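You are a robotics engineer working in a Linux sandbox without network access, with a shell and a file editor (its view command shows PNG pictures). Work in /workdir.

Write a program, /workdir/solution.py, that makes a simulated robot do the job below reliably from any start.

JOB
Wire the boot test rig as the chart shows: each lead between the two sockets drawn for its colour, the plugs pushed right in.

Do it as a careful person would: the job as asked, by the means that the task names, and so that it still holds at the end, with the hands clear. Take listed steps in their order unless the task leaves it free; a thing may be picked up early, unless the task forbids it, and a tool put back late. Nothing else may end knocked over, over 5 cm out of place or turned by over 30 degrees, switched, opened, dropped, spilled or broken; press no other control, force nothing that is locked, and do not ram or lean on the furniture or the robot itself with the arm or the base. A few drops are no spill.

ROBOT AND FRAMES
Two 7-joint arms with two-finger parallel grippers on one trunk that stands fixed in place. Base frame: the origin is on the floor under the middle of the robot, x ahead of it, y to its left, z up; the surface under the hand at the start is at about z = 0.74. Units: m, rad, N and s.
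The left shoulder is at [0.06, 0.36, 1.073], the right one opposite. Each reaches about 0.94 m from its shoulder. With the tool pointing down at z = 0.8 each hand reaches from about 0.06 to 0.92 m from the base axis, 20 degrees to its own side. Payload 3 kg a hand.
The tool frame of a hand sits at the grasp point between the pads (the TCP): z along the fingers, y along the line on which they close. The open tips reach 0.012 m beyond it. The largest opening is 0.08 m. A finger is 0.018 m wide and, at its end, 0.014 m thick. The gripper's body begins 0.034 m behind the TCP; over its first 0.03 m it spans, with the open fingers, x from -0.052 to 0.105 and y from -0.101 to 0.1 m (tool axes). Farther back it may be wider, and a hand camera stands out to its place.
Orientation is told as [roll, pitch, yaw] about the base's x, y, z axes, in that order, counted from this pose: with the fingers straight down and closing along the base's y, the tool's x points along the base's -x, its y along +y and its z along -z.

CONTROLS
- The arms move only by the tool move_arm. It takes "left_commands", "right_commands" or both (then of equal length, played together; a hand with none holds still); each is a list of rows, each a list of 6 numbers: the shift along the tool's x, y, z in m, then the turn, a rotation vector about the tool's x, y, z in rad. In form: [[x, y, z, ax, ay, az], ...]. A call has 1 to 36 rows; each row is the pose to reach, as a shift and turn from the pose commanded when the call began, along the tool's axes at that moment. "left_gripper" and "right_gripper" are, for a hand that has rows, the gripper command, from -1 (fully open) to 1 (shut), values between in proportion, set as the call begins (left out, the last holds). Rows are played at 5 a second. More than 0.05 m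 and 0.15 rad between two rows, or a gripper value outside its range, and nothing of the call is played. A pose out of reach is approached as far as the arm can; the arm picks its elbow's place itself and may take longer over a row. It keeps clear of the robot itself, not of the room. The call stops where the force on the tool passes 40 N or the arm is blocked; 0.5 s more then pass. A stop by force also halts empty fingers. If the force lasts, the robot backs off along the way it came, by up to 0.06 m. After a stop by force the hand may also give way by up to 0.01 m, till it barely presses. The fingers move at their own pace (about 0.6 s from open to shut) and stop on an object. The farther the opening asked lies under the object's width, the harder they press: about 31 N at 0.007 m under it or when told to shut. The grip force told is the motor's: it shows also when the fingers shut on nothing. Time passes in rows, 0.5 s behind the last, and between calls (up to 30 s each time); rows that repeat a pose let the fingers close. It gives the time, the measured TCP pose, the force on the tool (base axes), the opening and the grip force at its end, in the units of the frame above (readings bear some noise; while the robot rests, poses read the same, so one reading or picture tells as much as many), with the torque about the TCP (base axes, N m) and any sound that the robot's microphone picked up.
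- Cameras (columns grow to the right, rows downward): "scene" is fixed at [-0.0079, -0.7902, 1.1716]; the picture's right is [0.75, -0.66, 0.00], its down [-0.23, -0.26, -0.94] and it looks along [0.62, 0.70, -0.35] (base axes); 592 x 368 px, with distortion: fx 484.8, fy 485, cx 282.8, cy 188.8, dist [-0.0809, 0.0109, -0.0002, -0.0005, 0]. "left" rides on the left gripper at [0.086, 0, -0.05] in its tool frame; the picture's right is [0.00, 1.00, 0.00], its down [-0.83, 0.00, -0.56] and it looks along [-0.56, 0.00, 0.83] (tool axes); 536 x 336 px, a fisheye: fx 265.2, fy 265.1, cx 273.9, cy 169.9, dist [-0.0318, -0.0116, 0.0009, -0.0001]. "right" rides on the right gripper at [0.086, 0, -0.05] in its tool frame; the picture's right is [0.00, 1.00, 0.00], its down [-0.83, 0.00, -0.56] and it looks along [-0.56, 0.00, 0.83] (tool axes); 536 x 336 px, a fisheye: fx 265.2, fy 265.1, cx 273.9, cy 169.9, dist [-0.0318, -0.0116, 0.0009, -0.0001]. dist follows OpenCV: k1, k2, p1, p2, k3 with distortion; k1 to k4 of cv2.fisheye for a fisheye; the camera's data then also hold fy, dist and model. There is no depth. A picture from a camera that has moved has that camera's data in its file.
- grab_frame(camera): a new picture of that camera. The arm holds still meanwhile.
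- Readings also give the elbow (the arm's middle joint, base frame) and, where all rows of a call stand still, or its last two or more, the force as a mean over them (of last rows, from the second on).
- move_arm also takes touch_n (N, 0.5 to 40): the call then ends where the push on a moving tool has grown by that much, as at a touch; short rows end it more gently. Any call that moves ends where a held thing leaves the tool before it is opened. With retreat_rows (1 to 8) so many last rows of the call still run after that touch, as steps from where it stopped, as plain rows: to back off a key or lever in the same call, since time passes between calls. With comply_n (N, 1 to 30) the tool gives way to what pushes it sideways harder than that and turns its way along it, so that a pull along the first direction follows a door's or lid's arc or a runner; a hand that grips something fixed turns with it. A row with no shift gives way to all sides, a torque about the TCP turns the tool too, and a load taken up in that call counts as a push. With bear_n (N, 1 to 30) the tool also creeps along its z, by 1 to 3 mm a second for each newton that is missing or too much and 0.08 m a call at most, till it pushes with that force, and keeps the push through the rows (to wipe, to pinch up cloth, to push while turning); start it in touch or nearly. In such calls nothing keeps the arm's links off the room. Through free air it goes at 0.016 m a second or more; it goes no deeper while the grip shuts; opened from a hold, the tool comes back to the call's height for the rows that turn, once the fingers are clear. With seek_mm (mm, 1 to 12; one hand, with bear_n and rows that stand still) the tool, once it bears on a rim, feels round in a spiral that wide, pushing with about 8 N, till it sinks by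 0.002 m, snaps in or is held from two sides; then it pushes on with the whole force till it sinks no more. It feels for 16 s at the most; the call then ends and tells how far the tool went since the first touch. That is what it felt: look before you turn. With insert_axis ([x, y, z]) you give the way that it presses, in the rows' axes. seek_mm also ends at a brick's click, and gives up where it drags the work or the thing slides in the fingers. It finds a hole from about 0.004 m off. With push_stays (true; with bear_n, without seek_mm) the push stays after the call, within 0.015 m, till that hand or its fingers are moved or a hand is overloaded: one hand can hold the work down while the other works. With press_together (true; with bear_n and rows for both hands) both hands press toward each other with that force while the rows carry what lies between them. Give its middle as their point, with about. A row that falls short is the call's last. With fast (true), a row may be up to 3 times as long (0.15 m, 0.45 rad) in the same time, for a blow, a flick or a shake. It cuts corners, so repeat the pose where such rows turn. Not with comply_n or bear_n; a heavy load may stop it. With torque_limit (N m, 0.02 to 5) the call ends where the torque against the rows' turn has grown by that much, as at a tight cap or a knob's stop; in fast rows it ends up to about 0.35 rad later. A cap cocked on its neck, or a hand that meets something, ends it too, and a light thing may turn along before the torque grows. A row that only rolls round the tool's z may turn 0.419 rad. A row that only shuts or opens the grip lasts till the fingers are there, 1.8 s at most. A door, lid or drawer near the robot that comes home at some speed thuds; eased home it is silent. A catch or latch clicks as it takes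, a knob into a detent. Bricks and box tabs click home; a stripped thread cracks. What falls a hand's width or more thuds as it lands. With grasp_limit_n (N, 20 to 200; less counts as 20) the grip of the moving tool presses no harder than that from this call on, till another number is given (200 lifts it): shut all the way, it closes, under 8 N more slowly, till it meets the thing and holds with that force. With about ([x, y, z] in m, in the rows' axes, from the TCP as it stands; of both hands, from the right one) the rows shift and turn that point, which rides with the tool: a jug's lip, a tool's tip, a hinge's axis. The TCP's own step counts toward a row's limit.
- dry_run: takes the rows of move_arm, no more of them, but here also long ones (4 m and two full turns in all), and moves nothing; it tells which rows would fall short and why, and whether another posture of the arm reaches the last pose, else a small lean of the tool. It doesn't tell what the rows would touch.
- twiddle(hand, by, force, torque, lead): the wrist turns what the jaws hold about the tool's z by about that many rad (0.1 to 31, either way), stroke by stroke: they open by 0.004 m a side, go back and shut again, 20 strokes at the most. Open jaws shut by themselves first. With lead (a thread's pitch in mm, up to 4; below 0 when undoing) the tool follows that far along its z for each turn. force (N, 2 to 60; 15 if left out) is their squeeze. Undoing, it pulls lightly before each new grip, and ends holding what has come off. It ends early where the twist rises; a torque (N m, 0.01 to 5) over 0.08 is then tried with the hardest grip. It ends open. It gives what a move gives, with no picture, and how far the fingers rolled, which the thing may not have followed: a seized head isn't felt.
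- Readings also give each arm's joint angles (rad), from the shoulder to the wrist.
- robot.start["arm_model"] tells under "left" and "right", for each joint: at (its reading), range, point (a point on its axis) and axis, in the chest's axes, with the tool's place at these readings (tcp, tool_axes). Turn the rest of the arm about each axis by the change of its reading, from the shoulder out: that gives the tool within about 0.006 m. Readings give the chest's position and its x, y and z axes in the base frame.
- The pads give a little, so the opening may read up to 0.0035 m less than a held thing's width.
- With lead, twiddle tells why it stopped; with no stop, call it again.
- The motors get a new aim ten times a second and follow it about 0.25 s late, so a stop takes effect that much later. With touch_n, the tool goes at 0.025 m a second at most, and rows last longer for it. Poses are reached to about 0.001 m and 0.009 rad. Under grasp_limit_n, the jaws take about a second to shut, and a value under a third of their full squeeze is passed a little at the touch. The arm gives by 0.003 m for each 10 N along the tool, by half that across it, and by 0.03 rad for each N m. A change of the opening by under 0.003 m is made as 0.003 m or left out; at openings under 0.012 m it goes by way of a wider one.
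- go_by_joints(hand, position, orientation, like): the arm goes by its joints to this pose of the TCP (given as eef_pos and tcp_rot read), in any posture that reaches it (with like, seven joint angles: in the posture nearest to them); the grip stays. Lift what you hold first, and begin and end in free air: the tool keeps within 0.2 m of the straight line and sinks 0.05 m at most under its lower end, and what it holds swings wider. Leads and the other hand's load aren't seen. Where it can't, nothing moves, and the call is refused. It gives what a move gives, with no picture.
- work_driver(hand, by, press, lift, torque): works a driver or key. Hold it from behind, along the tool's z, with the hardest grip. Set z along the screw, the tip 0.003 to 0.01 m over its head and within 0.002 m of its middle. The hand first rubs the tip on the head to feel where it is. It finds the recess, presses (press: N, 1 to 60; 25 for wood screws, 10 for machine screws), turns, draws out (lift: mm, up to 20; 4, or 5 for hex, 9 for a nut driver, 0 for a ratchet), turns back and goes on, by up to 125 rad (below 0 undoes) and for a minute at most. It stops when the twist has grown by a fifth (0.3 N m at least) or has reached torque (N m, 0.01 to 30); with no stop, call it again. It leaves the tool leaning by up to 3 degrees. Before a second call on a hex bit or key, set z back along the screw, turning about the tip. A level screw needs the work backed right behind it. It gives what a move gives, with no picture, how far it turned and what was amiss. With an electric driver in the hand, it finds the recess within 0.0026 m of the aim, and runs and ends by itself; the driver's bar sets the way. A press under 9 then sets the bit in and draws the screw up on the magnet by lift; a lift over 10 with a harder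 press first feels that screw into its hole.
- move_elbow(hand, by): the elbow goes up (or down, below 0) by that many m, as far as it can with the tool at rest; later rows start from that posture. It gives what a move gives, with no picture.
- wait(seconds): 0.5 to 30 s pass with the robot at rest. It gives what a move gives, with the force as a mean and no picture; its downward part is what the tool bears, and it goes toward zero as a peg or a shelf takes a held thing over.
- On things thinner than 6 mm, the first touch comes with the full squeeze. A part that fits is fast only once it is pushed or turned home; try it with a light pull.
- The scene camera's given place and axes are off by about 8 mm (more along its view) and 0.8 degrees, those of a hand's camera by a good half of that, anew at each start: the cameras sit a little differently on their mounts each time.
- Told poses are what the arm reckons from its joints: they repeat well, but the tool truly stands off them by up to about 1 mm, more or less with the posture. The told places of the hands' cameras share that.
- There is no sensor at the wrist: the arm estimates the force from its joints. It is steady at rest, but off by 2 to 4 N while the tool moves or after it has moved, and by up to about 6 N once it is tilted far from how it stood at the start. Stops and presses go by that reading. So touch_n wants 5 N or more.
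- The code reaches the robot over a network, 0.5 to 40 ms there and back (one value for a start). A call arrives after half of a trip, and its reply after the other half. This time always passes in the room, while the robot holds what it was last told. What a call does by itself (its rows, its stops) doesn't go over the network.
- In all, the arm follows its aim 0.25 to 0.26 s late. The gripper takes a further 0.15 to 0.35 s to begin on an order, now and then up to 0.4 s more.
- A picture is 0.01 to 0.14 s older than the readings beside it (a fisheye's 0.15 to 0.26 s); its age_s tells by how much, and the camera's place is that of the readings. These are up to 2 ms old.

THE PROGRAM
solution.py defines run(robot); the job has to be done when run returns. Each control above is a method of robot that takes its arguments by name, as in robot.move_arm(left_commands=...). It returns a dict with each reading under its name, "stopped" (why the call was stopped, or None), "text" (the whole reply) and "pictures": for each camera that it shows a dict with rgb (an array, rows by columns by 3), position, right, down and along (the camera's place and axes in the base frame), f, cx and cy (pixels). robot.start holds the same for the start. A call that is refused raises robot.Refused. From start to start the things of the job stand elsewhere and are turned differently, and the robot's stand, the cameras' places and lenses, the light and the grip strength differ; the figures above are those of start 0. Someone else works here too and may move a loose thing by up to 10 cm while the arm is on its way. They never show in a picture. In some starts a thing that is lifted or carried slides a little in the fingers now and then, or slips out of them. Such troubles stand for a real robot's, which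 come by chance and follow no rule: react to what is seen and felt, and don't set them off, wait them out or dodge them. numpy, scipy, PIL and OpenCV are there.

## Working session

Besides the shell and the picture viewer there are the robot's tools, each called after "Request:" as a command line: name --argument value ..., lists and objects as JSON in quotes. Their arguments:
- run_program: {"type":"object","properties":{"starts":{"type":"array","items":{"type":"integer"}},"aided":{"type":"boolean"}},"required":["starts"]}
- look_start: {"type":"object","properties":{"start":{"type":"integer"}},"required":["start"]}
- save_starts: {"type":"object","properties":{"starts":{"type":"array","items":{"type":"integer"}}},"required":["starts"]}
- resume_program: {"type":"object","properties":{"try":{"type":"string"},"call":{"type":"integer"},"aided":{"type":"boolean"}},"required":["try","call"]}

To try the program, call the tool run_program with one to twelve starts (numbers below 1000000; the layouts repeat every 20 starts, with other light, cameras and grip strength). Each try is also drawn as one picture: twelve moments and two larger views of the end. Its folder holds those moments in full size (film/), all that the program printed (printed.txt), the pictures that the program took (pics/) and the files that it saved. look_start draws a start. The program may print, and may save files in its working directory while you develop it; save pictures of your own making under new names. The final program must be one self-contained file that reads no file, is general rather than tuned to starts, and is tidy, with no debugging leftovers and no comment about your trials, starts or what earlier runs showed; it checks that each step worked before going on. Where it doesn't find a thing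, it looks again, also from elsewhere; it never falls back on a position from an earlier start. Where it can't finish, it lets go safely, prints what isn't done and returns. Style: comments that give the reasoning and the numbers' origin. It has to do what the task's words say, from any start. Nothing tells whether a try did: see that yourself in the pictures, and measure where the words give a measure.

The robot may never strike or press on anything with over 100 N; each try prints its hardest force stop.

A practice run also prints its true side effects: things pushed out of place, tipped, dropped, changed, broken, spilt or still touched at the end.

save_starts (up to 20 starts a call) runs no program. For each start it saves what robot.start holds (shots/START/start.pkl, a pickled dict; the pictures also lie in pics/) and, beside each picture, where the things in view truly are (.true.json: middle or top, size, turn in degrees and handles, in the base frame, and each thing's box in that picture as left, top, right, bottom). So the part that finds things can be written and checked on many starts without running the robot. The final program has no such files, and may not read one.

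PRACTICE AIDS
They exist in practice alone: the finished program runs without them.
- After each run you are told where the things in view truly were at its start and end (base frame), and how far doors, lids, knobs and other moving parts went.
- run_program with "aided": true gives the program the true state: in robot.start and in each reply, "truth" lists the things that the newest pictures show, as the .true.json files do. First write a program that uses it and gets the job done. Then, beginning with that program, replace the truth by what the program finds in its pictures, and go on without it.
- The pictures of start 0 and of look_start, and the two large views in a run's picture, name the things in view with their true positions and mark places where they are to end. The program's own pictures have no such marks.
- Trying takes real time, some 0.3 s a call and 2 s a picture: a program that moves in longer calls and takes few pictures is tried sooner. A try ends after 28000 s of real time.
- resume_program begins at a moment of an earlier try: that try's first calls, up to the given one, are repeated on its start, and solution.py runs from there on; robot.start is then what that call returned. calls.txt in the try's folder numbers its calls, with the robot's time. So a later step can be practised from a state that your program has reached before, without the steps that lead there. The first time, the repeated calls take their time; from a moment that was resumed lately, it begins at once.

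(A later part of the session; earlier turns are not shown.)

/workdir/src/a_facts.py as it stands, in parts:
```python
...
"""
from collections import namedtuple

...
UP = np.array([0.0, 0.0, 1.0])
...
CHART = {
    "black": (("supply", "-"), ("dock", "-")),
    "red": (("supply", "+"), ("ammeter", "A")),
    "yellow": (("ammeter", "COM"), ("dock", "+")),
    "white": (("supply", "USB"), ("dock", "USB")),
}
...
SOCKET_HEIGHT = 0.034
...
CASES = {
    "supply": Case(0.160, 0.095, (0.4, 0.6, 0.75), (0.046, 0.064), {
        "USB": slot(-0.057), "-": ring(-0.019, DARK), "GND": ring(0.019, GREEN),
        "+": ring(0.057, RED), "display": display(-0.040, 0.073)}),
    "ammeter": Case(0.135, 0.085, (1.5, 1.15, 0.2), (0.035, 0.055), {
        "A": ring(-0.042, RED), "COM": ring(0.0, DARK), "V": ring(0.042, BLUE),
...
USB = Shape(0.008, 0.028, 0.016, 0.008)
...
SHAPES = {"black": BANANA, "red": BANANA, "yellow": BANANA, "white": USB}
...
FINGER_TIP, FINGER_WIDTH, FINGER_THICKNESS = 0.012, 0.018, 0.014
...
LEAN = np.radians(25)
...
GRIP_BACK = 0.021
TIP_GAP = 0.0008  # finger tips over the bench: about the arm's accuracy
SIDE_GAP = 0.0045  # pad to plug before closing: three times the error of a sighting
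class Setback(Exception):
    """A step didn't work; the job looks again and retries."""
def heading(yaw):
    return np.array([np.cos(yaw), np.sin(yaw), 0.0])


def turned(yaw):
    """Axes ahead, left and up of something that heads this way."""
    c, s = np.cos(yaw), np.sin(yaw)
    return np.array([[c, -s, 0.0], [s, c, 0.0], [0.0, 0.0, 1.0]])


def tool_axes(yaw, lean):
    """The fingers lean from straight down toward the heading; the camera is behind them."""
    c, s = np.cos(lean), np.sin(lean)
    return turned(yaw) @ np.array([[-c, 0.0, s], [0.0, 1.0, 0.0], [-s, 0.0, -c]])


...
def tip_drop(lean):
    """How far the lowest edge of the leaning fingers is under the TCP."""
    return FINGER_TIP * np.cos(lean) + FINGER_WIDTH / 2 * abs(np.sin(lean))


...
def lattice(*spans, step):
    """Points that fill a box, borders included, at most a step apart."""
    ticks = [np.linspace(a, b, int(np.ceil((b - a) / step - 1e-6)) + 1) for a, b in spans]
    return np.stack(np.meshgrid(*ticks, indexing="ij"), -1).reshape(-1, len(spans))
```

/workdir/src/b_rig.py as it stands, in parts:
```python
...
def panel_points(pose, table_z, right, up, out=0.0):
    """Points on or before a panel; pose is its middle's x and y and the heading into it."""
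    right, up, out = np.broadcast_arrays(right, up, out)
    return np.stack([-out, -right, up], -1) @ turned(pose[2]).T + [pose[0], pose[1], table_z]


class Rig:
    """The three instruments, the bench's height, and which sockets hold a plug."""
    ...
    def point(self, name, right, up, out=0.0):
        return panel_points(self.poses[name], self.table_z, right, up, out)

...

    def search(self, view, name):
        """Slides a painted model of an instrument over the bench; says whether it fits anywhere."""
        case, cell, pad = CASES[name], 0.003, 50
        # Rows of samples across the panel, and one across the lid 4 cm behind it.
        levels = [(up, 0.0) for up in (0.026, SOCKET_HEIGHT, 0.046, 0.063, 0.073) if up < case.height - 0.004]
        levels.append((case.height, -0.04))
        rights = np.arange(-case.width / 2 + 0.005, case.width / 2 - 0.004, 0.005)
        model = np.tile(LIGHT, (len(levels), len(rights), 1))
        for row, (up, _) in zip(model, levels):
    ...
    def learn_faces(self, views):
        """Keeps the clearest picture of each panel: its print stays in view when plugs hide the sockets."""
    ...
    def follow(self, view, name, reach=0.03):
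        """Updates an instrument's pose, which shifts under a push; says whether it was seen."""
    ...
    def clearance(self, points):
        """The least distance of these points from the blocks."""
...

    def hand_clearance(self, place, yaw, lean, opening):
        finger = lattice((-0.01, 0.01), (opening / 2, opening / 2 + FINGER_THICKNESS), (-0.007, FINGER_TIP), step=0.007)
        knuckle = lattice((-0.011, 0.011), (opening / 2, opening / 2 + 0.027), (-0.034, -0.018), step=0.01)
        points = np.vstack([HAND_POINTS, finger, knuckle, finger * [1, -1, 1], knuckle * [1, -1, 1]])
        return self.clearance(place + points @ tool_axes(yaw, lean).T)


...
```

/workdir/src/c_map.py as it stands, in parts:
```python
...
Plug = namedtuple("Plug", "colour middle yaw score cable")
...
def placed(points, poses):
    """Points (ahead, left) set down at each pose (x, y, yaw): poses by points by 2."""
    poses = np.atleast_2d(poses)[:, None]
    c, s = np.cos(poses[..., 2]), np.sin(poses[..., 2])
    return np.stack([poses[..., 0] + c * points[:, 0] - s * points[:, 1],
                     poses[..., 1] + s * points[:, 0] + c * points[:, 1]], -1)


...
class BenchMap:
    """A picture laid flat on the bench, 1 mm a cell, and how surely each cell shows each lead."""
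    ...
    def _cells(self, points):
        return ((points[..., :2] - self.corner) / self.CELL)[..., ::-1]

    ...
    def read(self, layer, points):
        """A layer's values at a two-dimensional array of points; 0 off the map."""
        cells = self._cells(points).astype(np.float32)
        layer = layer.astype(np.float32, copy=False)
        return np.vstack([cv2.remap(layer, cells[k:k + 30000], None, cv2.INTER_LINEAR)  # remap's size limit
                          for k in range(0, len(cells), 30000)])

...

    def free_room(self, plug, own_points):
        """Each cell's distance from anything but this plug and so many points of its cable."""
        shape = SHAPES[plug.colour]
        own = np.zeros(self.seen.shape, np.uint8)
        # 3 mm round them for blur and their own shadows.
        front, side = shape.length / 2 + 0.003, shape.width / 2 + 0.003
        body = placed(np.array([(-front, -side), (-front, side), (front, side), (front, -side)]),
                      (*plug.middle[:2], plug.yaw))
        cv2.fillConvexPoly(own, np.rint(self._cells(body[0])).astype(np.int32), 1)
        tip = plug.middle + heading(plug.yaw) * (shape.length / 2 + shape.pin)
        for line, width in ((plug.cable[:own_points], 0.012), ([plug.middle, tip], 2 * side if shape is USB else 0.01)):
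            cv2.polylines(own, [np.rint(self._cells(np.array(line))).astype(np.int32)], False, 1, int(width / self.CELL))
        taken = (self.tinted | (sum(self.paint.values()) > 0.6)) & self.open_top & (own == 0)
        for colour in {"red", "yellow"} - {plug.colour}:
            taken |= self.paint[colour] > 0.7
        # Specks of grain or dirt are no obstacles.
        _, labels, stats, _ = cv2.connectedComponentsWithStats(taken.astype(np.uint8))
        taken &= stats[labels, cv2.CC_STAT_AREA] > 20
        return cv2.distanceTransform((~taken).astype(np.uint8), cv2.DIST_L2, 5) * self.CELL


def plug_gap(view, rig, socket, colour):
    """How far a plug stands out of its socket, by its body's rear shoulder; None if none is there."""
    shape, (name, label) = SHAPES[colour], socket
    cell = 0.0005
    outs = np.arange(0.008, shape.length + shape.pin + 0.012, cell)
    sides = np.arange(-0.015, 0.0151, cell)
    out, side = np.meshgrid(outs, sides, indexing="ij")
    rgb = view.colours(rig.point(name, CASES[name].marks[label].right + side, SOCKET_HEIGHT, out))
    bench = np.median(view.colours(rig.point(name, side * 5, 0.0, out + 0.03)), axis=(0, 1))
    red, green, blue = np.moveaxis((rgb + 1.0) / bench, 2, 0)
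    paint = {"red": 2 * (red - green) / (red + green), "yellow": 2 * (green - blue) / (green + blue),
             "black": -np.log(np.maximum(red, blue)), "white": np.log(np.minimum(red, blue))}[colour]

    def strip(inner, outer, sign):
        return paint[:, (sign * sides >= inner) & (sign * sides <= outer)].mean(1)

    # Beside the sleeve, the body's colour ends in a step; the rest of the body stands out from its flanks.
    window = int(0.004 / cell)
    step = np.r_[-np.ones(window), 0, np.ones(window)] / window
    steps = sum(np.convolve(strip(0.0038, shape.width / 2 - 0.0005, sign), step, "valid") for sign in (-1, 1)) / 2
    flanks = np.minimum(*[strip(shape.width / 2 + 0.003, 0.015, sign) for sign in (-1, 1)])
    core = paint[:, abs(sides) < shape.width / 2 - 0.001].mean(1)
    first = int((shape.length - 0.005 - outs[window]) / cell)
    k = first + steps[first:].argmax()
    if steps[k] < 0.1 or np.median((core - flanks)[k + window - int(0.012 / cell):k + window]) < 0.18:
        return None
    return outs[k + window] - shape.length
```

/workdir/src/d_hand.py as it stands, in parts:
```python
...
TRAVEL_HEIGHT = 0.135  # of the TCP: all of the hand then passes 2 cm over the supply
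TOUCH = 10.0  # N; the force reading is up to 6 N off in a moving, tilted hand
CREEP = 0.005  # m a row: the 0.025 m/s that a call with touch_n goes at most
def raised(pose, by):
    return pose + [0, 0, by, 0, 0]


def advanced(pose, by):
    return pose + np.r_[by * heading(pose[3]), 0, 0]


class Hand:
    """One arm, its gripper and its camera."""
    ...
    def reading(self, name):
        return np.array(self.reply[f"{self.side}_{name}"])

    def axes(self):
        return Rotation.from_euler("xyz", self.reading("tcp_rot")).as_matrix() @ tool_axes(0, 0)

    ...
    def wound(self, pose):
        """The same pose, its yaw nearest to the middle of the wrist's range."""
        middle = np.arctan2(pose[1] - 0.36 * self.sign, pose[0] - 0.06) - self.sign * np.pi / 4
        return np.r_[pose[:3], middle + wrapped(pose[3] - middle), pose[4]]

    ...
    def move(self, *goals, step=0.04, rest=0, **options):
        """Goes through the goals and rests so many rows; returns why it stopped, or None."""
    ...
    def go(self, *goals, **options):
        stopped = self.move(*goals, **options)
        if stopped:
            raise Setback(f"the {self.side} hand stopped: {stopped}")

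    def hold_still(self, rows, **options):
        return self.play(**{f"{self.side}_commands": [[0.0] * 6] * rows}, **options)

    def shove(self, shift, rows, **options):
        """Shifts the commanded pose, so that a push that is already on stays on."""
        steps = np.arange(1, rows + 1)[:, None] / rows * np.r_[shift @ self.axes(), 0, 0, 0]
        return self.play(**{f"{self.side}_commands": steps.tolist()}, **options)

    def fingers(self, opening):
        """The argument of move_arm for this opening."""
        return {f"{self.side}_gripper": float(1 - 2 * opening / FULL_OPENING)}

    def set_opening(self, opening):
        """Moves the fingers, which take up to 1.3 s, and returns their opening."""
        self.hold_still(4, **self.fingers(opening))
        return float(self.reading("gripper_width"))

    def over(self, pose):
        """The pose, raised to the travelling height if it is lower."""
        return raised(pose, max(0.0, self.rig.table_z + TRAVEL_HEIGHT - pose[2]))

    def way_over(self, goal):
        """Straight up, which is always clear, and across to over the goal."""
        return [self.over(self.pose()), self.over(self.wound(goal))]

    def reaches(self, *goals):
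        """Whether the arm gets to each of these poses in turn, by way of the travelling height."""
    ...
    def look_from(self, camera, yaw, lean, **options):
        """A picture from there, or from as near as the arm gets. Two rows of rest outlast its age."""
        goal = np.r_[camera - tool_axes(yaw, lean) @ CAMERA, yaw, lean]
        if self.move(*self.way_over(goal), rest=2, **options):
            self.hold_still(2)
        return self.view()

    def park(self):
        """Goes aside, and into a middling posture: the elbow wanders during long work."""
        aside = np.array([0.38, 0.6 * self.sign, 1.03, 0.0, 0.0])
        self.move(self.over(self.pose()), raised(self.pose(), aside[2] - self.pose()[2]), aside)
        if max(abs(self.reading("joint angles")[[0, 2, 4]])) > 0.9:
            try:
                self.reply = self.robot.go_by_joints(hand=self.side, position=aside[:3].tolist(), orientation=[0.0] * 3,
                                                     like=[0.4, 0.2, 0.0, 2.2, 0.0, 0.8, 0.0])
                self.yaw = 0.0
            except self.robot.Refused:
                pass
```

```bash
cd /workdir && sed -i 's/like=\[0.4, 0.2, 0.0, 2.2, 0.0, 0.8, 0.0\]/like=[-0.6, -0.4, 0.0, 2.6, 0.0, 1.0, -0.6]/; s/if max(abs(self.reading("joint angles")\[\[0, 2, 4\]\])) > 0.9:/if max(abs(self.reading("joint angles")[[2, 4]])) > 0.7:/' src/d_hand.py && cat > src/e_plan.py <<'E'

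# ----------------------------------------------------------------------------
# Where the fingers can go.
# ----------------------------------------------------------------------------

HAND_GAP = 0.006  # hand to instrument: three times the error of their poses
CABLE_WIDTH = 0.004


def opening_for(width):
    return width + 2 * SIDE_GAP


def on_bench(place, yaw, lean):
    """The pose with the finger tips just over a place on the bench."""
    return np.r_[place + UP * (tip_drop(lean) + TIP_GAP), yaw, lean]


def grip_pose(plug):
    return advanced(on_bench(plug.middle, plug.yaw, LEAN), SHAPES[plug.colour].length / 2 - GRIP_BACK)


def grip_clearance(rig, plug):
    return rig.hand_clearance(grip_pose(plug), opening_for(SHAPES[plug.colour].width))


def pinch_ground(width):
    """Points (ahead, left) that two open fingers stand on or sweep."""
    half = opening_for(width) / 2 + FINGER_THICKNESS
    return lattice((-0.01, 0.01), (-half, half), step=0.002)


def grip_ground(shape):
    """The same for a plug's grip, with its front half: a cable over that would be carried along."""
    front = lattice((0.0, shape.length / 2 + shape.pin / 2), (-shape.width / 2 - 0.005, shape.width / 2 + 0.005), step=0.002)
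    return np.vstack([pinch_ground(shape.width) - [0.001, 0.0], front])


def grip_room(bench, plug):
    """How near anything else comes to the grip; under 1 mm it is in the way."""
    ground = placed(grip_ground(SHAPES[plug.colour]), (*plug.middle[:2], plug.yaw))
    return bench.read(bench.free_room(plug, 10), ground).min()


def pinches(bench, plug):
    """(pose, opening, distance from the plug) wherever its body or cable can be pinched, the nearest first."""
    for k in (0, *range(7, min(len(plug.cable) - 2, 31))):
        along = plug.cable[k - 2] - plug.cable[k + 2] if k else heading(plug.yaw)
        place, yaw = plug.cable[k], np.arctan2(along[1], along[0])
        width = CABLE_WIDTH if k else SHAPES[plug.colour].width
        ground = placed(pinch_ground(width), (*place[:2], yaw))
        if bench.read(bench.free_room(plug, k + 10), ground).min() < 0.001 or not bench.read(bench.open_top, ground).all():
            continue
        for turn, lean in ((0.0, 0.0), (np.pi, 0.0), (0.0, LEAN), (np.pi, LEAN)):
            pose = advanced(on_bench(place, yaw + turn, lean), -FINGER_TIP * np.sin(lean))
            if bench.rig.hand_clearance(pose, opening_for(width)) > HAND_GAP:
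                yield pose, opening_for(width), k * 0.005


def rakes(bench, plug):
    """(start, end) of strokes with shut fingers that draw a plug away from the panels."""
    rig = bench.rig
    yaw = rig.nearest_heading(plug.middle)
    room = bench.free_room(plug, 0)
    sole = lattice((-0.009, 0.009), (-FINGER_THICKNESS, FINGER_THICKNESS), step=0.002)
    body = plug.middle + lattice((-1, 1), step=0.2) * heading(plug.yaw) * SHAPES[plug.colour].length / 2
    # Behind the body's middle, the stroke also turns the pin toward the panels.
    for k in (3, 4, 5, 2, 6, 8, 10, 12, 0):
        for beyond in (0.020, 0.025, 0.030) if k < len(plug.cable) else ():
            place = plug.cable[k] + beyond * heading(yaw)
            ground = placed(sole, (*place[:2], yaw))
            to_body = np.linalg.norm(ground[0][:, None] - body[:, :2], axis=2).min() - SHAPES[plug.colour].width / 2
            if min(bench.read(room, ground).min(), to_body) < 0.003:
                continue
            for lean in (0.0, LEAN):
                start = advanced(on_bench(place, yaw, lean), -FINGER_TIP * np.sin(lean))
                # Half the hand's width and 3 cm: from there a plug can be gripped at any heading.
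                short = 0.131 - rig.clearance(plug.cable[k][None])
                end = advanced(start, -np.clip(short, 0.02, 0.07) - (beyond - 0.013))
                if all(rig.hand_clearance(pose, 0.0) > HAND_GAP for pose in np.linspace(start, end, 4)):
                    yield start, end


def resting_place(bench, colour, socket, behind=0.0):
    """The freest place before a socket to lay a plug down, with so much bench behind it."""
    mouth, yaw = bench.rig.mouth(socket)
    spots = lattice((0.08, max(0.08, 0.21 - behind)), (-0.15, 0.15), (-0.6, 0.6), step=0.01)
    spots = spots[np.isclose(spots[:, 2] % 0.3, 0, atol=0.004) | np.isclose(spots[:, 2] % 0.3, 0.3, atol=0.004)]
    poses = np.c_[placed(spots[:, :2] * [-1, 1], (*mouth[:2], yaw))[0], yaw + spots[:, 2]]
    room = bench.read(bench.free_room() * bench.bench, placed(grip_ground(SHAPES[colour])[::3], poses)).min(1)
    # Room beyond 2 cm is of no use; 10 cm of way count as much as 8 mm of it.
    worth = np.minimum(room, 0.02) - 0.08 * np.hypot(spots[:, 0] - 0.12, spots[:, 1]) - 0.004 * abs(spots[:, 2])
    for x, y, way in poses[np.argsort(-worth)]:
        plug = Plug(colour, np.array([x, y, bench.rig.table_z]), way, 0.0, None)
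        if grip_clearance(bench.rig, plug) > 3 * HAND_GAP:
            return plug
    raise Setback("there is no place to lay the plug down")
E
python - <<'E'
s=open('/workdir/src/e_plan.py').read()
s=s.replace('''    spots = lattice((0.08, max(0.08, 0.21 - behind)), (-0.15, 0.15), (-0.6, 0.6), step=0.01)
    spots = spots[np.isclose(spots[:, 2] % 0.3, 0, atol=0.004) | np.isclose(spots[:, 2] % 0.3, 0.3, atol=0.004)]
''','''    spots = np.array([(out, left, turn) for turn in np.linspace(-0.6, 0.6, 5)
                      for out, left in lattice((0.08, max(0.08, 0.21 - behind)), (-0.15, 0.15), step=0.01)])
''')
open('/workdir/src/e_plan.py','w').write(s)
s=open('/workdir/src/b_rig.py').read()
s=s.replace('def hand_clearance(self, place, yaw, lean, opening):','def hand_clearance(self, pose, opening):').replace('self.clearance(place + points @ tool_axes(yaw, lean).T)','self.clearance(pose[:3] + points @ tool_axes(*pose[3:]).T)')
s=s.replace('''    def search(self, view, name):''','''    def nearest_heading(self, point):
        return min(self.poses.values(), key=lambda pose: np.linalg.norm(pose[:2] - point[:2]))[2]

    def search(self, view, name):''')
open('/workdir/src/b_rig.py','w').write(s)
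s=open('/workdir/src/c_map.py').read()
a=s.index('    def free_room('); b=s.index('def plug_gap')
s=s[:a]+'''    def _cover(self, plug, points):
        """The cells of a plug and of so many points of its cable, with 3 mm for blur and shadows."""
        shape = SHAPES[plug.colour]
        mask = np.zeros(self.seen.shape, np.uint8)
        front, side = shape.length / 2 + 0.003, shape.width / 2 + 0.003
        body = placed(np.array([(-front, -side), (-front, side), (front, side), (front, -side)]),
                      (*plug.middle[:2], plug.yaw))
        cv2.fillConvexPoly(mask, np.rint(self._cells(body[0])).astype(np.int32), 1)
        tip = plug.middle + heading(plug.yaw) * (shape.length / 2 + shape.pin)
        for line, width in ((plug.cable[:points], 0.012), ([plug.middle, tip], 2 * side if shape is USB else 0.01)):
            cv2.polylines(mask, [np.rint(self._cells(np.array(line))).astype(np.int32)], False, 1, int(width / self.CELL))
        return mask > 0

    def free_room(self, plug=None, points=0):
        """Each cell's distance from anything but so many points of this plug and its cable."""
        taken = (self.tinted | (sum(self.paint.values()) > 0.6)) & self.open_top
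        if points:
            taken &= ~self._cover(plug, points)
            for colour in {"red", "yellow"} - {plug.colour}:
                taken |= self.paint[colour] > 0.7
        # Specks of grain or dirt are no obstacles.
        _, labels, stats, _ = cv2.connectedComponentsWithStats(taken.astype(np.uint8))
        taken &= stats[labels, cv2.CC_STAT_AREA] > 20
        return cv2.distanceTransform((~taken).astype(np.uint8), cv2.DIST_L2, 5) * self.CELL


'''+s[b:]
open('/workdir/src/c_map.py','w').write(s)
E
cat > src/f_job.py <<'E'

# ----------------------------------------------------------------------------
# The job.
# ----------------------------------------------------------------------------

FLUSH = 0.002  # a plug that stands out less is home: twice the error of the measurement
PUSH_LIMIT = 32.0  # N: plugs take up to 25, and the reading may be 6 off


class Job:
    def __init__(self, robot):
        self.rig = Rig()
        self.hands = {side: Hand(robot, side, self.rig) for side in ("left", "right")}
        self.hand = self.hands["right"]
        self.calibrated = set()
        self.home = set()  # the sockets whose plug was seen to sit flush

    def use(self, hand):
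        """One hand works at a time; the other waits aside."""
        if hand is not self.hand:
            self.hand.park()
            self.hand = hand

    # --- Looking -------------------------------------------------------------

    def find_instruments(self, names):
        """Searches from over the bench's middle, then from other sides; returns the pictures."""
        views, missing = [], list(names)
        for x, y in ((0.38, -0.03), (0.45, 0.10), (0.30, -0.18), (0.50, -0.10), (0.30, 0.15)):
            views.append(self.hand.look_from(np.array([x, y, 1.05]), 0.0, np.radians(12)))
            missing = [name for name in missing if not self.rig.search(views[-1], name)]
            if not missing:
                return views
        raise Setback(f"not found: {', '.join(missing)}")

    def calibrate(self, hand):
        """Pictures from above and from three sides tell the camera's turn from its shift."""
        self.use(hand)
        for _ in range(3):
            views = self.find_instruments(CASES)
            middle, yaw = self.rig.point("ammeter", -0.08 * hand.sign, SOCKET_HEIGHT), self.rig.front()[1]
            views.append(hand.look_from(middle - 0.15 * heading(yaw) + 0.26 * UP, yaw, np.radians(-20)))
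            for turn in (0.8, 0.0, -0.8):
                way = yaw + turn * hand.sign
                views.append(hand.look_from(middle - 0.15 * heading(way) + 0.16 * UP, way, np.radians(8)))
            if self.rig.calibrate(views, hand.mount) < 0.5:
                self.rig.learn_faces(views)
                return
            hand.mount[:] = 0
        raise Setback(f"the {hand.side} camera can't be calibrated")

    def overview(self, left=0.0):
        """Maps the bench from its front edge to the panels, and follows the instruments."""
        middle, yaw = self.rig.front()
        view = self.hand.look_from(middle + turned(yaw) @ [-0.23, left, 0.35], yaw, np.radians(-10))
        for name in CASES:
            self.rig.follow(view, name) or self.rig.follow(view, name, reach=0.12)
        return BenchMap(view, self.rig, middle + turned(yaw) @ [-0.16, left, 0.0], 0.24, 0.42)

    def close_view(self, point):
        """Maps the bench from straight over a point, where a thing's height does not shift it."""
        yaw = self.rig.front()[1]
        view = self.hand.look_from(point + turned(yaw) @ [-0.02, 0.0, 0.23], yaw, np.radians(-22))
        return BenchMap(view, self.rig, point, 0.18, 0.22)

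    def find_plugs(self, colour, count):
        """The overview and up to so many loose plugs; looks along the panels and to the sides if need be."""
        bench = self.overview()
        plugs = bench.plugs(colour)
        middle, yaw = self.rig.front()
        for out, left in ((0.07, 0.0), (0.07, 0.17), (0.07, -0.17), (0.22, 0.3), (0.22, -0.3), (0.25, 0.0)):
            if plugs and plugs[0].score > 0.72:
                break
            plugs = sorted(plugs + self.close_view(middle + turned(yaw) @ [-out, left, 0.0]).plugs(colour),
                           key=lambda plug: -plug.score)
        if not plugs:
            raise Setback(f"no loose {colour} plug is in sight")
        return bench, plugs[:count]

    def gap(self, socket, colour):
        """How far the plug stands out of this socket; None if there is none."""
        mouth, yaw = self.rig.mouth(socket)
        view = self.hand.look_from(mouth + turned(yaw) @ [-0.12, 0.0, 0.17], yaw, np.radians(-5))
        if not (self.rig.follow(view, socket[0]) or self.rig.follow(view, socket[0], reach=0.12)):
            raise Setback(f"the {socket[0]} is not in sight")
        return plug_gap(view, self.rig, socket, colour)

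    # --- Taking a plug -------------------------------------------------------

    def hand_for(self, colour, *poses):
        """A hand that reaches all these poses, or None; black and yellow lie on the left."""
        sides = ("left", "right") if colour in ("black", "yellow") else ("right", "left")
        return next((self.hands[side] for side in sides if self.hands[side].reaches(*poses)), None)

    def touch_down(self, pose, opening):
        """Lowers the fingers onto the bench; slowly from the height at which the hand could meet something."""
        hand = self.hand
        pose = hand.wound(pose)
        hand.go(*hand.way_over(pose), rest=1, **hand.fingers(opening))
        hand.move(pose, step=CREEP, touch_n=TOUCH)
        if hand.pose()[2] > pose[2] + 0.0025:
            raise Setback("the fingers met something on the way down")

    def let_go(self, opening):
        """Opens the fingers just enough, for their neighbours' sake, and draws them up."""
        hand = self.hand
        hand.set_opening(opening)
        hand.move(raised(hand.pose(), 0.04), step=0.01)
        hand.move(hand.over(hand.pose()))

    def lay_down(self, pose, opening):
        hand = self.hand
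        pose = hand.wound(pose)
        hand.move(*hand.way_over(pose), step=0.025)
        hand.move(raised(pose, 0.001), step=CREEP, touch_n=TOUCH)
        self.let_go(opening)

    def rake(self, bench, plug):
        """Draws a plug away from the panels; says whether there was a way to."""
        for start, end in islice(rakes(bench, plug), 4):
            hand = self.hand if self.hand.reaches(start) else self.hand_for(plug.colour, start)
            if hand:
                self.use(hand)
                self.touch_down(start, 0.0)
                hand.move(hand.wound(raised(end, 0.0005)), step=CREEP, touch_n=TOUCH)
                # Away from the plug before rising, so as not to roll it.
                hand.move(advanced(raised(hand.pose(), 0.004), 0.004), step=0.01)
                hand.move(hand.over(hand.pose()), step=0.02)
                return True
        return False

    def tow(self, overview, bench, plug, socket):
        """Lifts a plug out by its body or cable and lays it before its socket; says whether there was a way to."""
        for pose, opening, behind in islice(pinches(bench, plug), 8):
            rest = resting_place(overview, plug.colour, socket, behind)
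            reverse = np.pi if np.cos(pose[3] - plug.yaw) < 0 else 0.0
            goal = np.r_[rest.middle[:2] - behind * heading(rest.yaw)[:2], pose[2], rest.yaw + reverse, pose[4]]
            hand = self.rig.hand_clearance(goal, opening) > HAND_GAP and self.hand_for(plug.colour, pose, goal)
            if hand:
                self.use(hand)
                self.touch_down(pose, opening)
                hand.set_opening(0.0)
                hand.go(hand.over(hand.pose()), step=CREEP, touch_n=TOUCH)
                self.lay_down(goal, opening)
                return True
        return False

    # --- Plugging in ---------------------------------------------------------

    def socket_pose(self, socket, colour, back=0.0):
        """The pose at which a gripped plug's body is so far before its socket."""
        mouth, yaw = self.rig.mouth(socket)
        return advanced(on_bench(mouth - UP * SHAPES[colour].height / 2, yaw, LEAN), -GRIP_BACK - back)

    def check_hold(self, colour):
        """The pads give up to 3.5 mm; a cable caught beside the plug adds 4."""
        excess = self.hand.reading("gripper_width") - SHAPES[colour].width
        if not -0.0035 < excess < 0.001:
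            raise Setback(f"the {colour} plug is not held properly")

    def press(self, yaw, farthest):
        """Pushes straight on, 5 mm at a time, till the plug snaps in or the force is at its limit."""
        hand = self.hand
        for _ in range(int(farthest / 0.005)):
            push = -hand.reading("wrist_force") @ heading(yaw)
            # At 5 mm/s the force grows by some 6 N more while the stop takes effect.
            if hand.snapped or push > PUSH_LIMIT - 6 or hand.shove(0.005 * heading(yaw), 5, touch_n=max(5.0, PUSH_LIMIT - 6 - push)):
                break

    def insert(self, socket, colour):
        """Carries the held plug to its socket and pushes it in."""
        hand, shape = self.hand, SHAPES[colour]
        # From 8 cm over the socket's level the camera sees the panel past the fingers.
        hand.go(*hand.way_over(self.socket_pose(socket, colour, 0.09)), step=0.025, rest=2)
        self.check_hold(colour)
        view = hand.view()
        if not (self.rig.follow(view, socket[0]) or self.rig.follow(view, socket[0], reach=0.12)):
            raise Setback(f"the {socket[0]} is not in sight")
        home = hand.wound(self.socket_pose(socket, colour))
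        hand.go(hand.over(advanced(home, -0.06)), step=0.025)
        hand.go(advanced(home, -shape.pin - 0.025), advanced(home, -shape.pin - 0.007), step=CREEP, rest=2, touch_n=TOUCH)
        self.check_hold(colour)

        def depth():
            return shape.pin + (hand.pose() - home)[:3] @ heading(home[3])

        hand.snapped = False
        hand.move(home, step=0.001, touch_n=6.0)
        if depth() < 0.0045 and not hand.snapped:
            # It stands on the rim, or the socket grips it from its mouth on.
            stopped = hand.hold_still(10, bear_n=10, seek_mm=5, insert_axis=(heading(home[3]) @ hand.axes()).tolist())
            if not hand.snapped and "it sank" not in str(stopped):
                hand.move(advanced(hand.pose(), -0.04), step=CREEP)
                raise Setback(f"the {colour} plug did not find its socket")
        # The instrument may first slide back, up to 3 cm to its rail.
        self.press(home[3], 0.05)
        self.rig.filled.add(socket)
        self.let_go(opening_for(shape.width) + 0.003)

    def push_home(self, socket, colour, gap):
        """Shuts the fingers round the sleeve, where they bear on the body's shoulder and can't slide."""
        mouth, yaw = self.rig.mouth(socket)
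        shape = SHAPES[colour]
        edge = tool_axes(yaw, LEAN) @ [-FINGER_WIDTH / 2, 0.0, FINGER_TIP]  # the tips' front edge
        pose = np.r_[mouth - edge - heading(yaw) * (gap + shape.length + 0.002), yaw, LEAN]
        hand = self.hand if self.hand.reaches(pose) else self.hand_for(colour, pose)
        if not hand:
            raise Setback(f"no hand reaches the {colour} plug")
        self.use(hand)
        self.touch_down(pose, 0.024)
        hand.set_opening(0.0)
        hand.snapped = False
        self.press(yaw, 0.04 + gap)
        self.let_go(0.024)

    def check_socket(self, socket, colour):
        """Looks whether the plug sits flush, and pushes it home if it stands out."""
        self.home.discard(socket)
        for pushes_left in (2, 1, 0):
            gap = self.gap(socket, colour)
            if gap is None:
                self.rig.filled.discard(socket)
                raise Setback(f"the {colour} plug is not in its socket")
            self.rig.filled.add(socket)
            if gap < FLUSH:
                self.home.add(socket)
                return
            if pushes_left:
                self.push_home(socket, colour, gap)
        raise Setback(f"the {colour} plug stands out by {1000 * gap:.0f} mm")

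    def plug_in(self, overview, plug, socket):
        colour = plug.colour
        opening = opening_for(SHAPES[colour].width)
        self.touch_down(grip_pose(plug), opening)
        self.hand.set_opening(0.0)
        try:
            self.check_hold(colour)
        except Setback:
            self.let_go(opening)
            raise
        try:
            self.hand.go(self.hand.over(self.hand.pose()), step=0.015)
            self.insert(socket, colour)
        except Setback:
            self.lay_down(grip_pose(resting_place(overview, colour, socket)), opening)
            raise
        self.check_socket(socket, colour)

    def choose(self, bench, plugs, sockets):
        """The plug that is easiest to grip, and its socket."""
        plug = max(plugs, key=lambda plug: min(grip_clearance(self.rig, plug), 0.03)
                   + (0.02 if grip_room(bench, plug) > 0.001 else 0.0))
        if len(plugs) == 1:
            return plug, min(sockets, key=lambda socket: np.linalg.norm(self.rig.mouth(socket)[0] - plug.middle))
        # The lead keeps its U: seen along the pins, the left plug goes to the left socket.
        other = plugs[plugs[0] is plug]
        return plug, sockets[int((other.middle - plug.middle) @ turned(plug.yaw)[:, 1] > 0)]

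    def advance(self, colour):
        """One step toward wiring this lead: a plug goes in, or is moved to where it can be gripped."""
        for socket in CHART[colour]:
            if socket in self.rig.filled - self.home:
                return self.check_socket(socket, colour)
        sockets = [socket for socket in CHART[colour] if socket not in self.home]
        overview, plugs = self.find_plugs(colour, len(sockets))
        rough, socket = self.choose(overview, plugs, sockets)
        bench = self.close_view(rough.middle)
        near = [plug for plug in bench.plugs(colour) if np.linalg.norm(plug.middle - rough.middle) < 0.03]
        if not near:
            raise Setback(f"the {colour} plug is no longer where it was")
        plug = min(near, key=lambda plug: np.linalg.norm(plug.middle - rough.middle))

        clear = grip_clearance(self.rig, plug) > HAND_GAP
        free = grip_room(bench, plug) > 0.001
        hand = clear and self.hand_for(colour, grip_pose(plug), self.socket_pose(socket, colour))
        if not (hand and free):
            if not clear and self.rake(bench, plug) or self.tow(overview, bench, plug, socket):
                return
            if not hand:
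                if self.rake(bench, plug):
                    return
                raise Setback(f"the {colour} plug can't be got at")
        self.use(hand)
        self.plug_in(overview, plug, socket)

    def recover(self):
        """Lets go of anything and rises, so that the next step starts afresh."""
        if self.hand.pose()[2] < self.rig.table_z + TRAVEL_HEIGHT - 0.005:
            self.let_go(0.025)

    def attempt(self, step, *arguments):
        try:
            step(*arguments)
        except (Setback, self.hand.robot.Refused) as setback:
            print(f"Trying again: {setback}")
            self.recover()

    def unwired(self, colour):
        return [socket for socket in CHART[colour] if socket not in self.home]

    def wire(self):
        for hand in self.hands.values():
            self.calibrate(hand)
        # A lead that resists is left for the next round: by then the others lie differently.
        for _ in range(3):
            for colour in CHART:
                self.use(self.hands["left" if colour in ("black", "yellow") else "right"]) if self.unwired(colour) else None
                for _ in range(8):
                    if self.unwired(colour):
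                        self.attempt(self.advance, colour)
            # Work on one lead may have loosened another.
            for colour, sockets in CHART.items():
                for socket in self.rig.filled.intersection(sockets):
                    self.attempt(self.check_socket, socket, colour)
            if not any(map(self.unwired, CHART)):
                return


def run(robot):
    job = Job(robot)
    try:
        job.wire()
    except (Setback, robot.Refused) as setback:
        print(f"Giving up: {setback}")
        job.recover()
    job.hand.park()
    missing = [f"{colour} into {name} {label}" for colour in CHART for name, label in job.unwired(colour)]
    print("Not done: " + ", ".join(missing) if missing else "All eight plugs are home.")
E
sed -i 's/^from collections import namedtuple/from collections import namedtuple\nfrom itertools import islice/' src/a_facts.py
cat > dev/hook.py <<'E'

# ================= dev hooks =================
import pickle as _pk, traceback as _tb, time as _tm, builtins as _bi
_LOG=open('log.txt','w')
def log(*a): _bi.print(*a,file=_LOG,flush=True)
def print(*a): log('PRINT',*a); _bi.print(*a) if not str(a[0]).startswith('Trying') else None
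_NM={'bench supply':'supply','ammeter':'ammeter','boot dock':'dock'}
class _P:
    def __init__(s,r): s.r=r; s.start=r.start; s.Refused=r.Refused; s.n=0; s.k=0; s.truth=[]; s.t=0; s.tag=''
    def __getattr__(s,name):
        def f(**k):
            s.k+=1
            try: o=getattr(s.r,name)(**k)
            except s.r.Refused as e: log('REFUSED',name,e); raise
            if name=='grab_frame':
                c=k['camera']; s.truth=o.get('truth',[]); j=_J[0]
                fn=f's{s.n:03d}_{c}_{s.tag}'; s.n+=1
                _pk.dump(dict(pic=o['pictures'][c],truth=s.truth,cam=c,mount=j.hands[c].mount.copy(),rig={k:v for k,v in j.rig.__dict__.items()},last={k:v for k,v in j.hands[c].reply.items() if k!='pictures'}),open(fn+'.pkl','wb')); log(f'  #{s.k} PIC',fn)
            elif name=='dry_run':
                if 'every' not in o['text']: log('  dry',o['text'][:130])
            else:
                h=k.get('hand') or('left' if 'left_commands' in k else 'right'); s.t=o['time']
                ex={a:(round(b,2) if isinstance(b,float) else b) for a,b in k.items() if 'commands' not in a and a not in('insert_axis','like','position','orientation')}
                log(f"  #{s.k} {s.t:.1f} {h[0]} n{len(k.get(h+'_commands',[]))} {ex or ''} p{o[h+'_eef_pos']} r{np.round(o[h+'_tcp_rot'],2).tolist()} F{o[h+'_wrist_force']} w{o[h+'_gripper_width']} {'HEARD '+str(o['heard']) if o.get('heard') else ''} {('STOP '+o['stopped'].replace('; the commanded pose is now the measured one','')) if o['stopped'] else ''}")
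            return o
        return f
_J=[None]; _R=[None]
def _fmt(x):
    if isinstance(x,Plug): return f'<{x.colour} {np.round(x.middle[:2],3).tolist()} {np.degrees(x.yaw):.0f} s{x.score:.2f} n{0 if x.cable is None else len(x.cable)}{_err(x)}>'
    if isinstance(x,Hand): return x.side
    if isinstance(x,(BenchMap,View,Rig)): return ''
    if isinstance(x,np.ndarray): return str(np.round(x,3).tolist())
    if isinstance(x,(list,tuple)): return '('+' '.join(map(_fmt,x))+')'
    if isinstance(x,(float,np.floating)): return f'{x:.4f}'
    return str(x)
def _err(p):
    T=[t for t in _R[0].truth if t['name'].startswith(p.colour) and 'plug' in t['name']]
    if not T or p.cable is None: return ''
    t=min(T,key=lambda t:np.linalg.norm(t['centre']-p.middle)); d=(t['centre']-p.middle)@turned(p.yaw)*1000-[0 if p.colour=='white' else 3.5,0,0]
    return f" err {d[0]:.1f} {d[1]:.1f} z{d[2]:.1f} {(np.degrees(p.yaw)-t['yaw'])%180-90:.0f}d t{t['tilt']}"
def _tpose(n):
    for t in _R[0].truth:
        if _NM.get(t['name'])==n: a=np.radians(t['yaw']+90); return np.r_[(np.array(t['centre'])-0.08*heading(a))[:2],a]
def _wrap(o,name,pre=True,post=False,tag=False,extra=None):
    f=getattr(o,name) if not isinstance(o,dict) else o[name]
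    def g(*a,**k):
        if pre: log(name.upper(),*[_fmt(x) for x in a[1:]])
        if tag: _R[0].tag=name
        r=f(*a,**k)
        if post: log(' ',name,*([] if pre else [_fmt(x) for x in a[1:]]),'->',_fmt(r),extra(a,r) if extra else '')
        return r
    if isinstance(o,dict): o[name]=g
    else: setattr(o,name,g)
def _fe(a,r):
    rig,n=a[0],a[2]; t=_tpose(n)
    if t is None or n not in rig.poses: return f'{getattr(rig,"likeness",0):.2f}'
    d=np.r_[(t-rig.poses[n])[:2],0]@turned(t[2])*1000
    return f'{getattr(rig,"likeness",0):.2f} err {d[0]:.1f} {d[1]:.1f} {np.degrees(t[2]-rig.poses[n][2]):.1f}d'
def _ge(a,r):
    j,so,c=a; t=_tpose(so[0]); T=[t for t in _R[0].truth if t['name'].startswith(c) and 'plug' in t['name']]
    if t is None or not T: return ''
    m=panel_points(t,0.74,CASES[so[0]].marks[so[1]].right,0.034); p=min(T,key=lambda t:np.linalg.norm(t['centre']-m))
    return 'true '+str(np.round((m-p['centre'])@turned(t[2])*1000-[14.5 if c=='white' else 11.5,0,0],1).tolist())
for _n in('calibrate','overview','close_view','insert'): _wrap(Job,_n,tag=True)
for _n in('advance','plug_in','push_home','lay_down','press','touch_down'): _wrap(Job,_n)
for _n in('rake','tow'): _wrap(Job,_n,post=True)
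for _n in('find_plugs','choose','hand_for'): _wrap(Job,_n,pre=False,post=True)
_wrap(Job,'gap',pre=False,post=True,tag=True,extra=_ge)
for _n in('follow','search'): _wrap(Rig,_n,pre=False,post=True,extra=_fe)
_wrap(Rig,'calibrate',pre=False,post=True)
_wrap(globals(),'grip_room',pre=False,post=True)
_oi=Job.__init__
def _ni(s,r): _oi(s,r); _J[0]=s
Job.__init__=_ni
_run=run
def run(robot):
    _R[0]=_P(robot); t0=_tm.process_time()
    try: _run(_R[0])
    except Exception: log(_tb.format_exc()); _bi.print(_tb.format_exc()[-600:])
    log('END sim',_R[0].t,'calls',_R[0].k,'cpu',round(_tm.process_time()-t0))
E
cat > dev/mk.sh <<'E'
#!/bin/bash
# mk.sh [final]
cd /workdir; python - "$@" <<'P'
import glob,sys
s='\n'.join(open(f).read().rstrip('\n')+'\n' for f in sorted(glob.glob('src/*.py')))
if 'final' not in sys.argv: s+=open('dev/hook.py').read()
open('solution.py','w').write(s); compile(s,'s','exec')
P
wc -l solution.py
E
chmod +x dev/mk.sh; dev/mk.sh; python -m pyflakes solution.py 2>&1 | head
```

```text
1302 solution.py
python3.13: No module named pyflakes
```

Request:
run_program --starts '[12]' --aided true

```text
start 12: the program ran to its end; ended at 2402 s after 1400 calls; force stops 0; side effects: none; picture: runs/006_start12/film.png
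truly, at the start (base frame, m): black lead middle [0.528, 0.282, 0.743]; black test plug middle [0.582, 0.119, 0.746], turned 26.0 degrees; black test plug middle [0.625, 0.14, 0.746], turned 26.0 degrees; red lead middle [0.619, -0.176, 0.743]; red test plug middle [0.54, -0.073, 0.746], turned 27.0 degrees; red test plug middle [0.582, -0.051, 0.746], turned 27.0 degrees; yellow lead middle [0.485, 0.121, 0.743]; yellow test plug middle [0.475, -0.008, 0.746], turned 7.0 degrees; yellow test plug middle [0.523, -0.003, 0.746], turned 7.0 degrees; white lead middle [0.399, -0.289, 0.722]; white data plug middle [0.449, -0.133, 0.744], turned -26.0 degrees; white data plug middle [0.491, -0.155, 0.744], turned -28.0 degrees; bench supply middle [0.782, 0.149, 0.787], turned -86.0 degrees; boot dock middle [0.789, -0.192, 0.774], turned -90.0 degrees; ammeter middle [0.764, -0.035, 0.782], turned -92.0 degrees
truly, at the end (base frame, m): black lead middle [0.557, -0.021, 0.752]; black test plug middle [0.698, -0.198, 0.774], turned 90.0 degrees; black test plug middle [0.695, 0.166, 0.774], turned 93.0 degrees; red lead middle [0.544, 0.046, 0.751]; red test plug middle [0.692, 0.091, 0.773], turned -89.0 degrees; red test plug middle [0.626, -0.07, 0.747], turned -113.0 degrees; yellow lead middle [0.564, -0.092, 0.754]; yellow test plug middle [0.695, -0.157, 0.773], turned 92.0 degrees; yellow test plug middle [0.678, -0.035, 0.774], turned 89.0 degrees; white lead middle [0.57, -0.03, 0.756]; white data plug middle [0.684, 0.199, 0.775], turned -76.0 degrees; white data plug middle [0.693, -0.241, 0.774], turned -96.0 degrees; boot dock middle [0.79, -0.2, 0.774], turned -90.0 degrees; ammeter middle [0.768, -0.036, 0.782], turned -91.0 degrees; wiring chart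 middle [0.979, -0.08, 0.917], turned -93.0 degrees; bench supply middle [0.787, 0.151, 0.787], turned -87.0 degrees
Not done: black into supply -, black into dock -, red into supply +, red into ammeter A, yellow into ammeter COM, yellow into dock +, white into supply USB, white into dock USB
```

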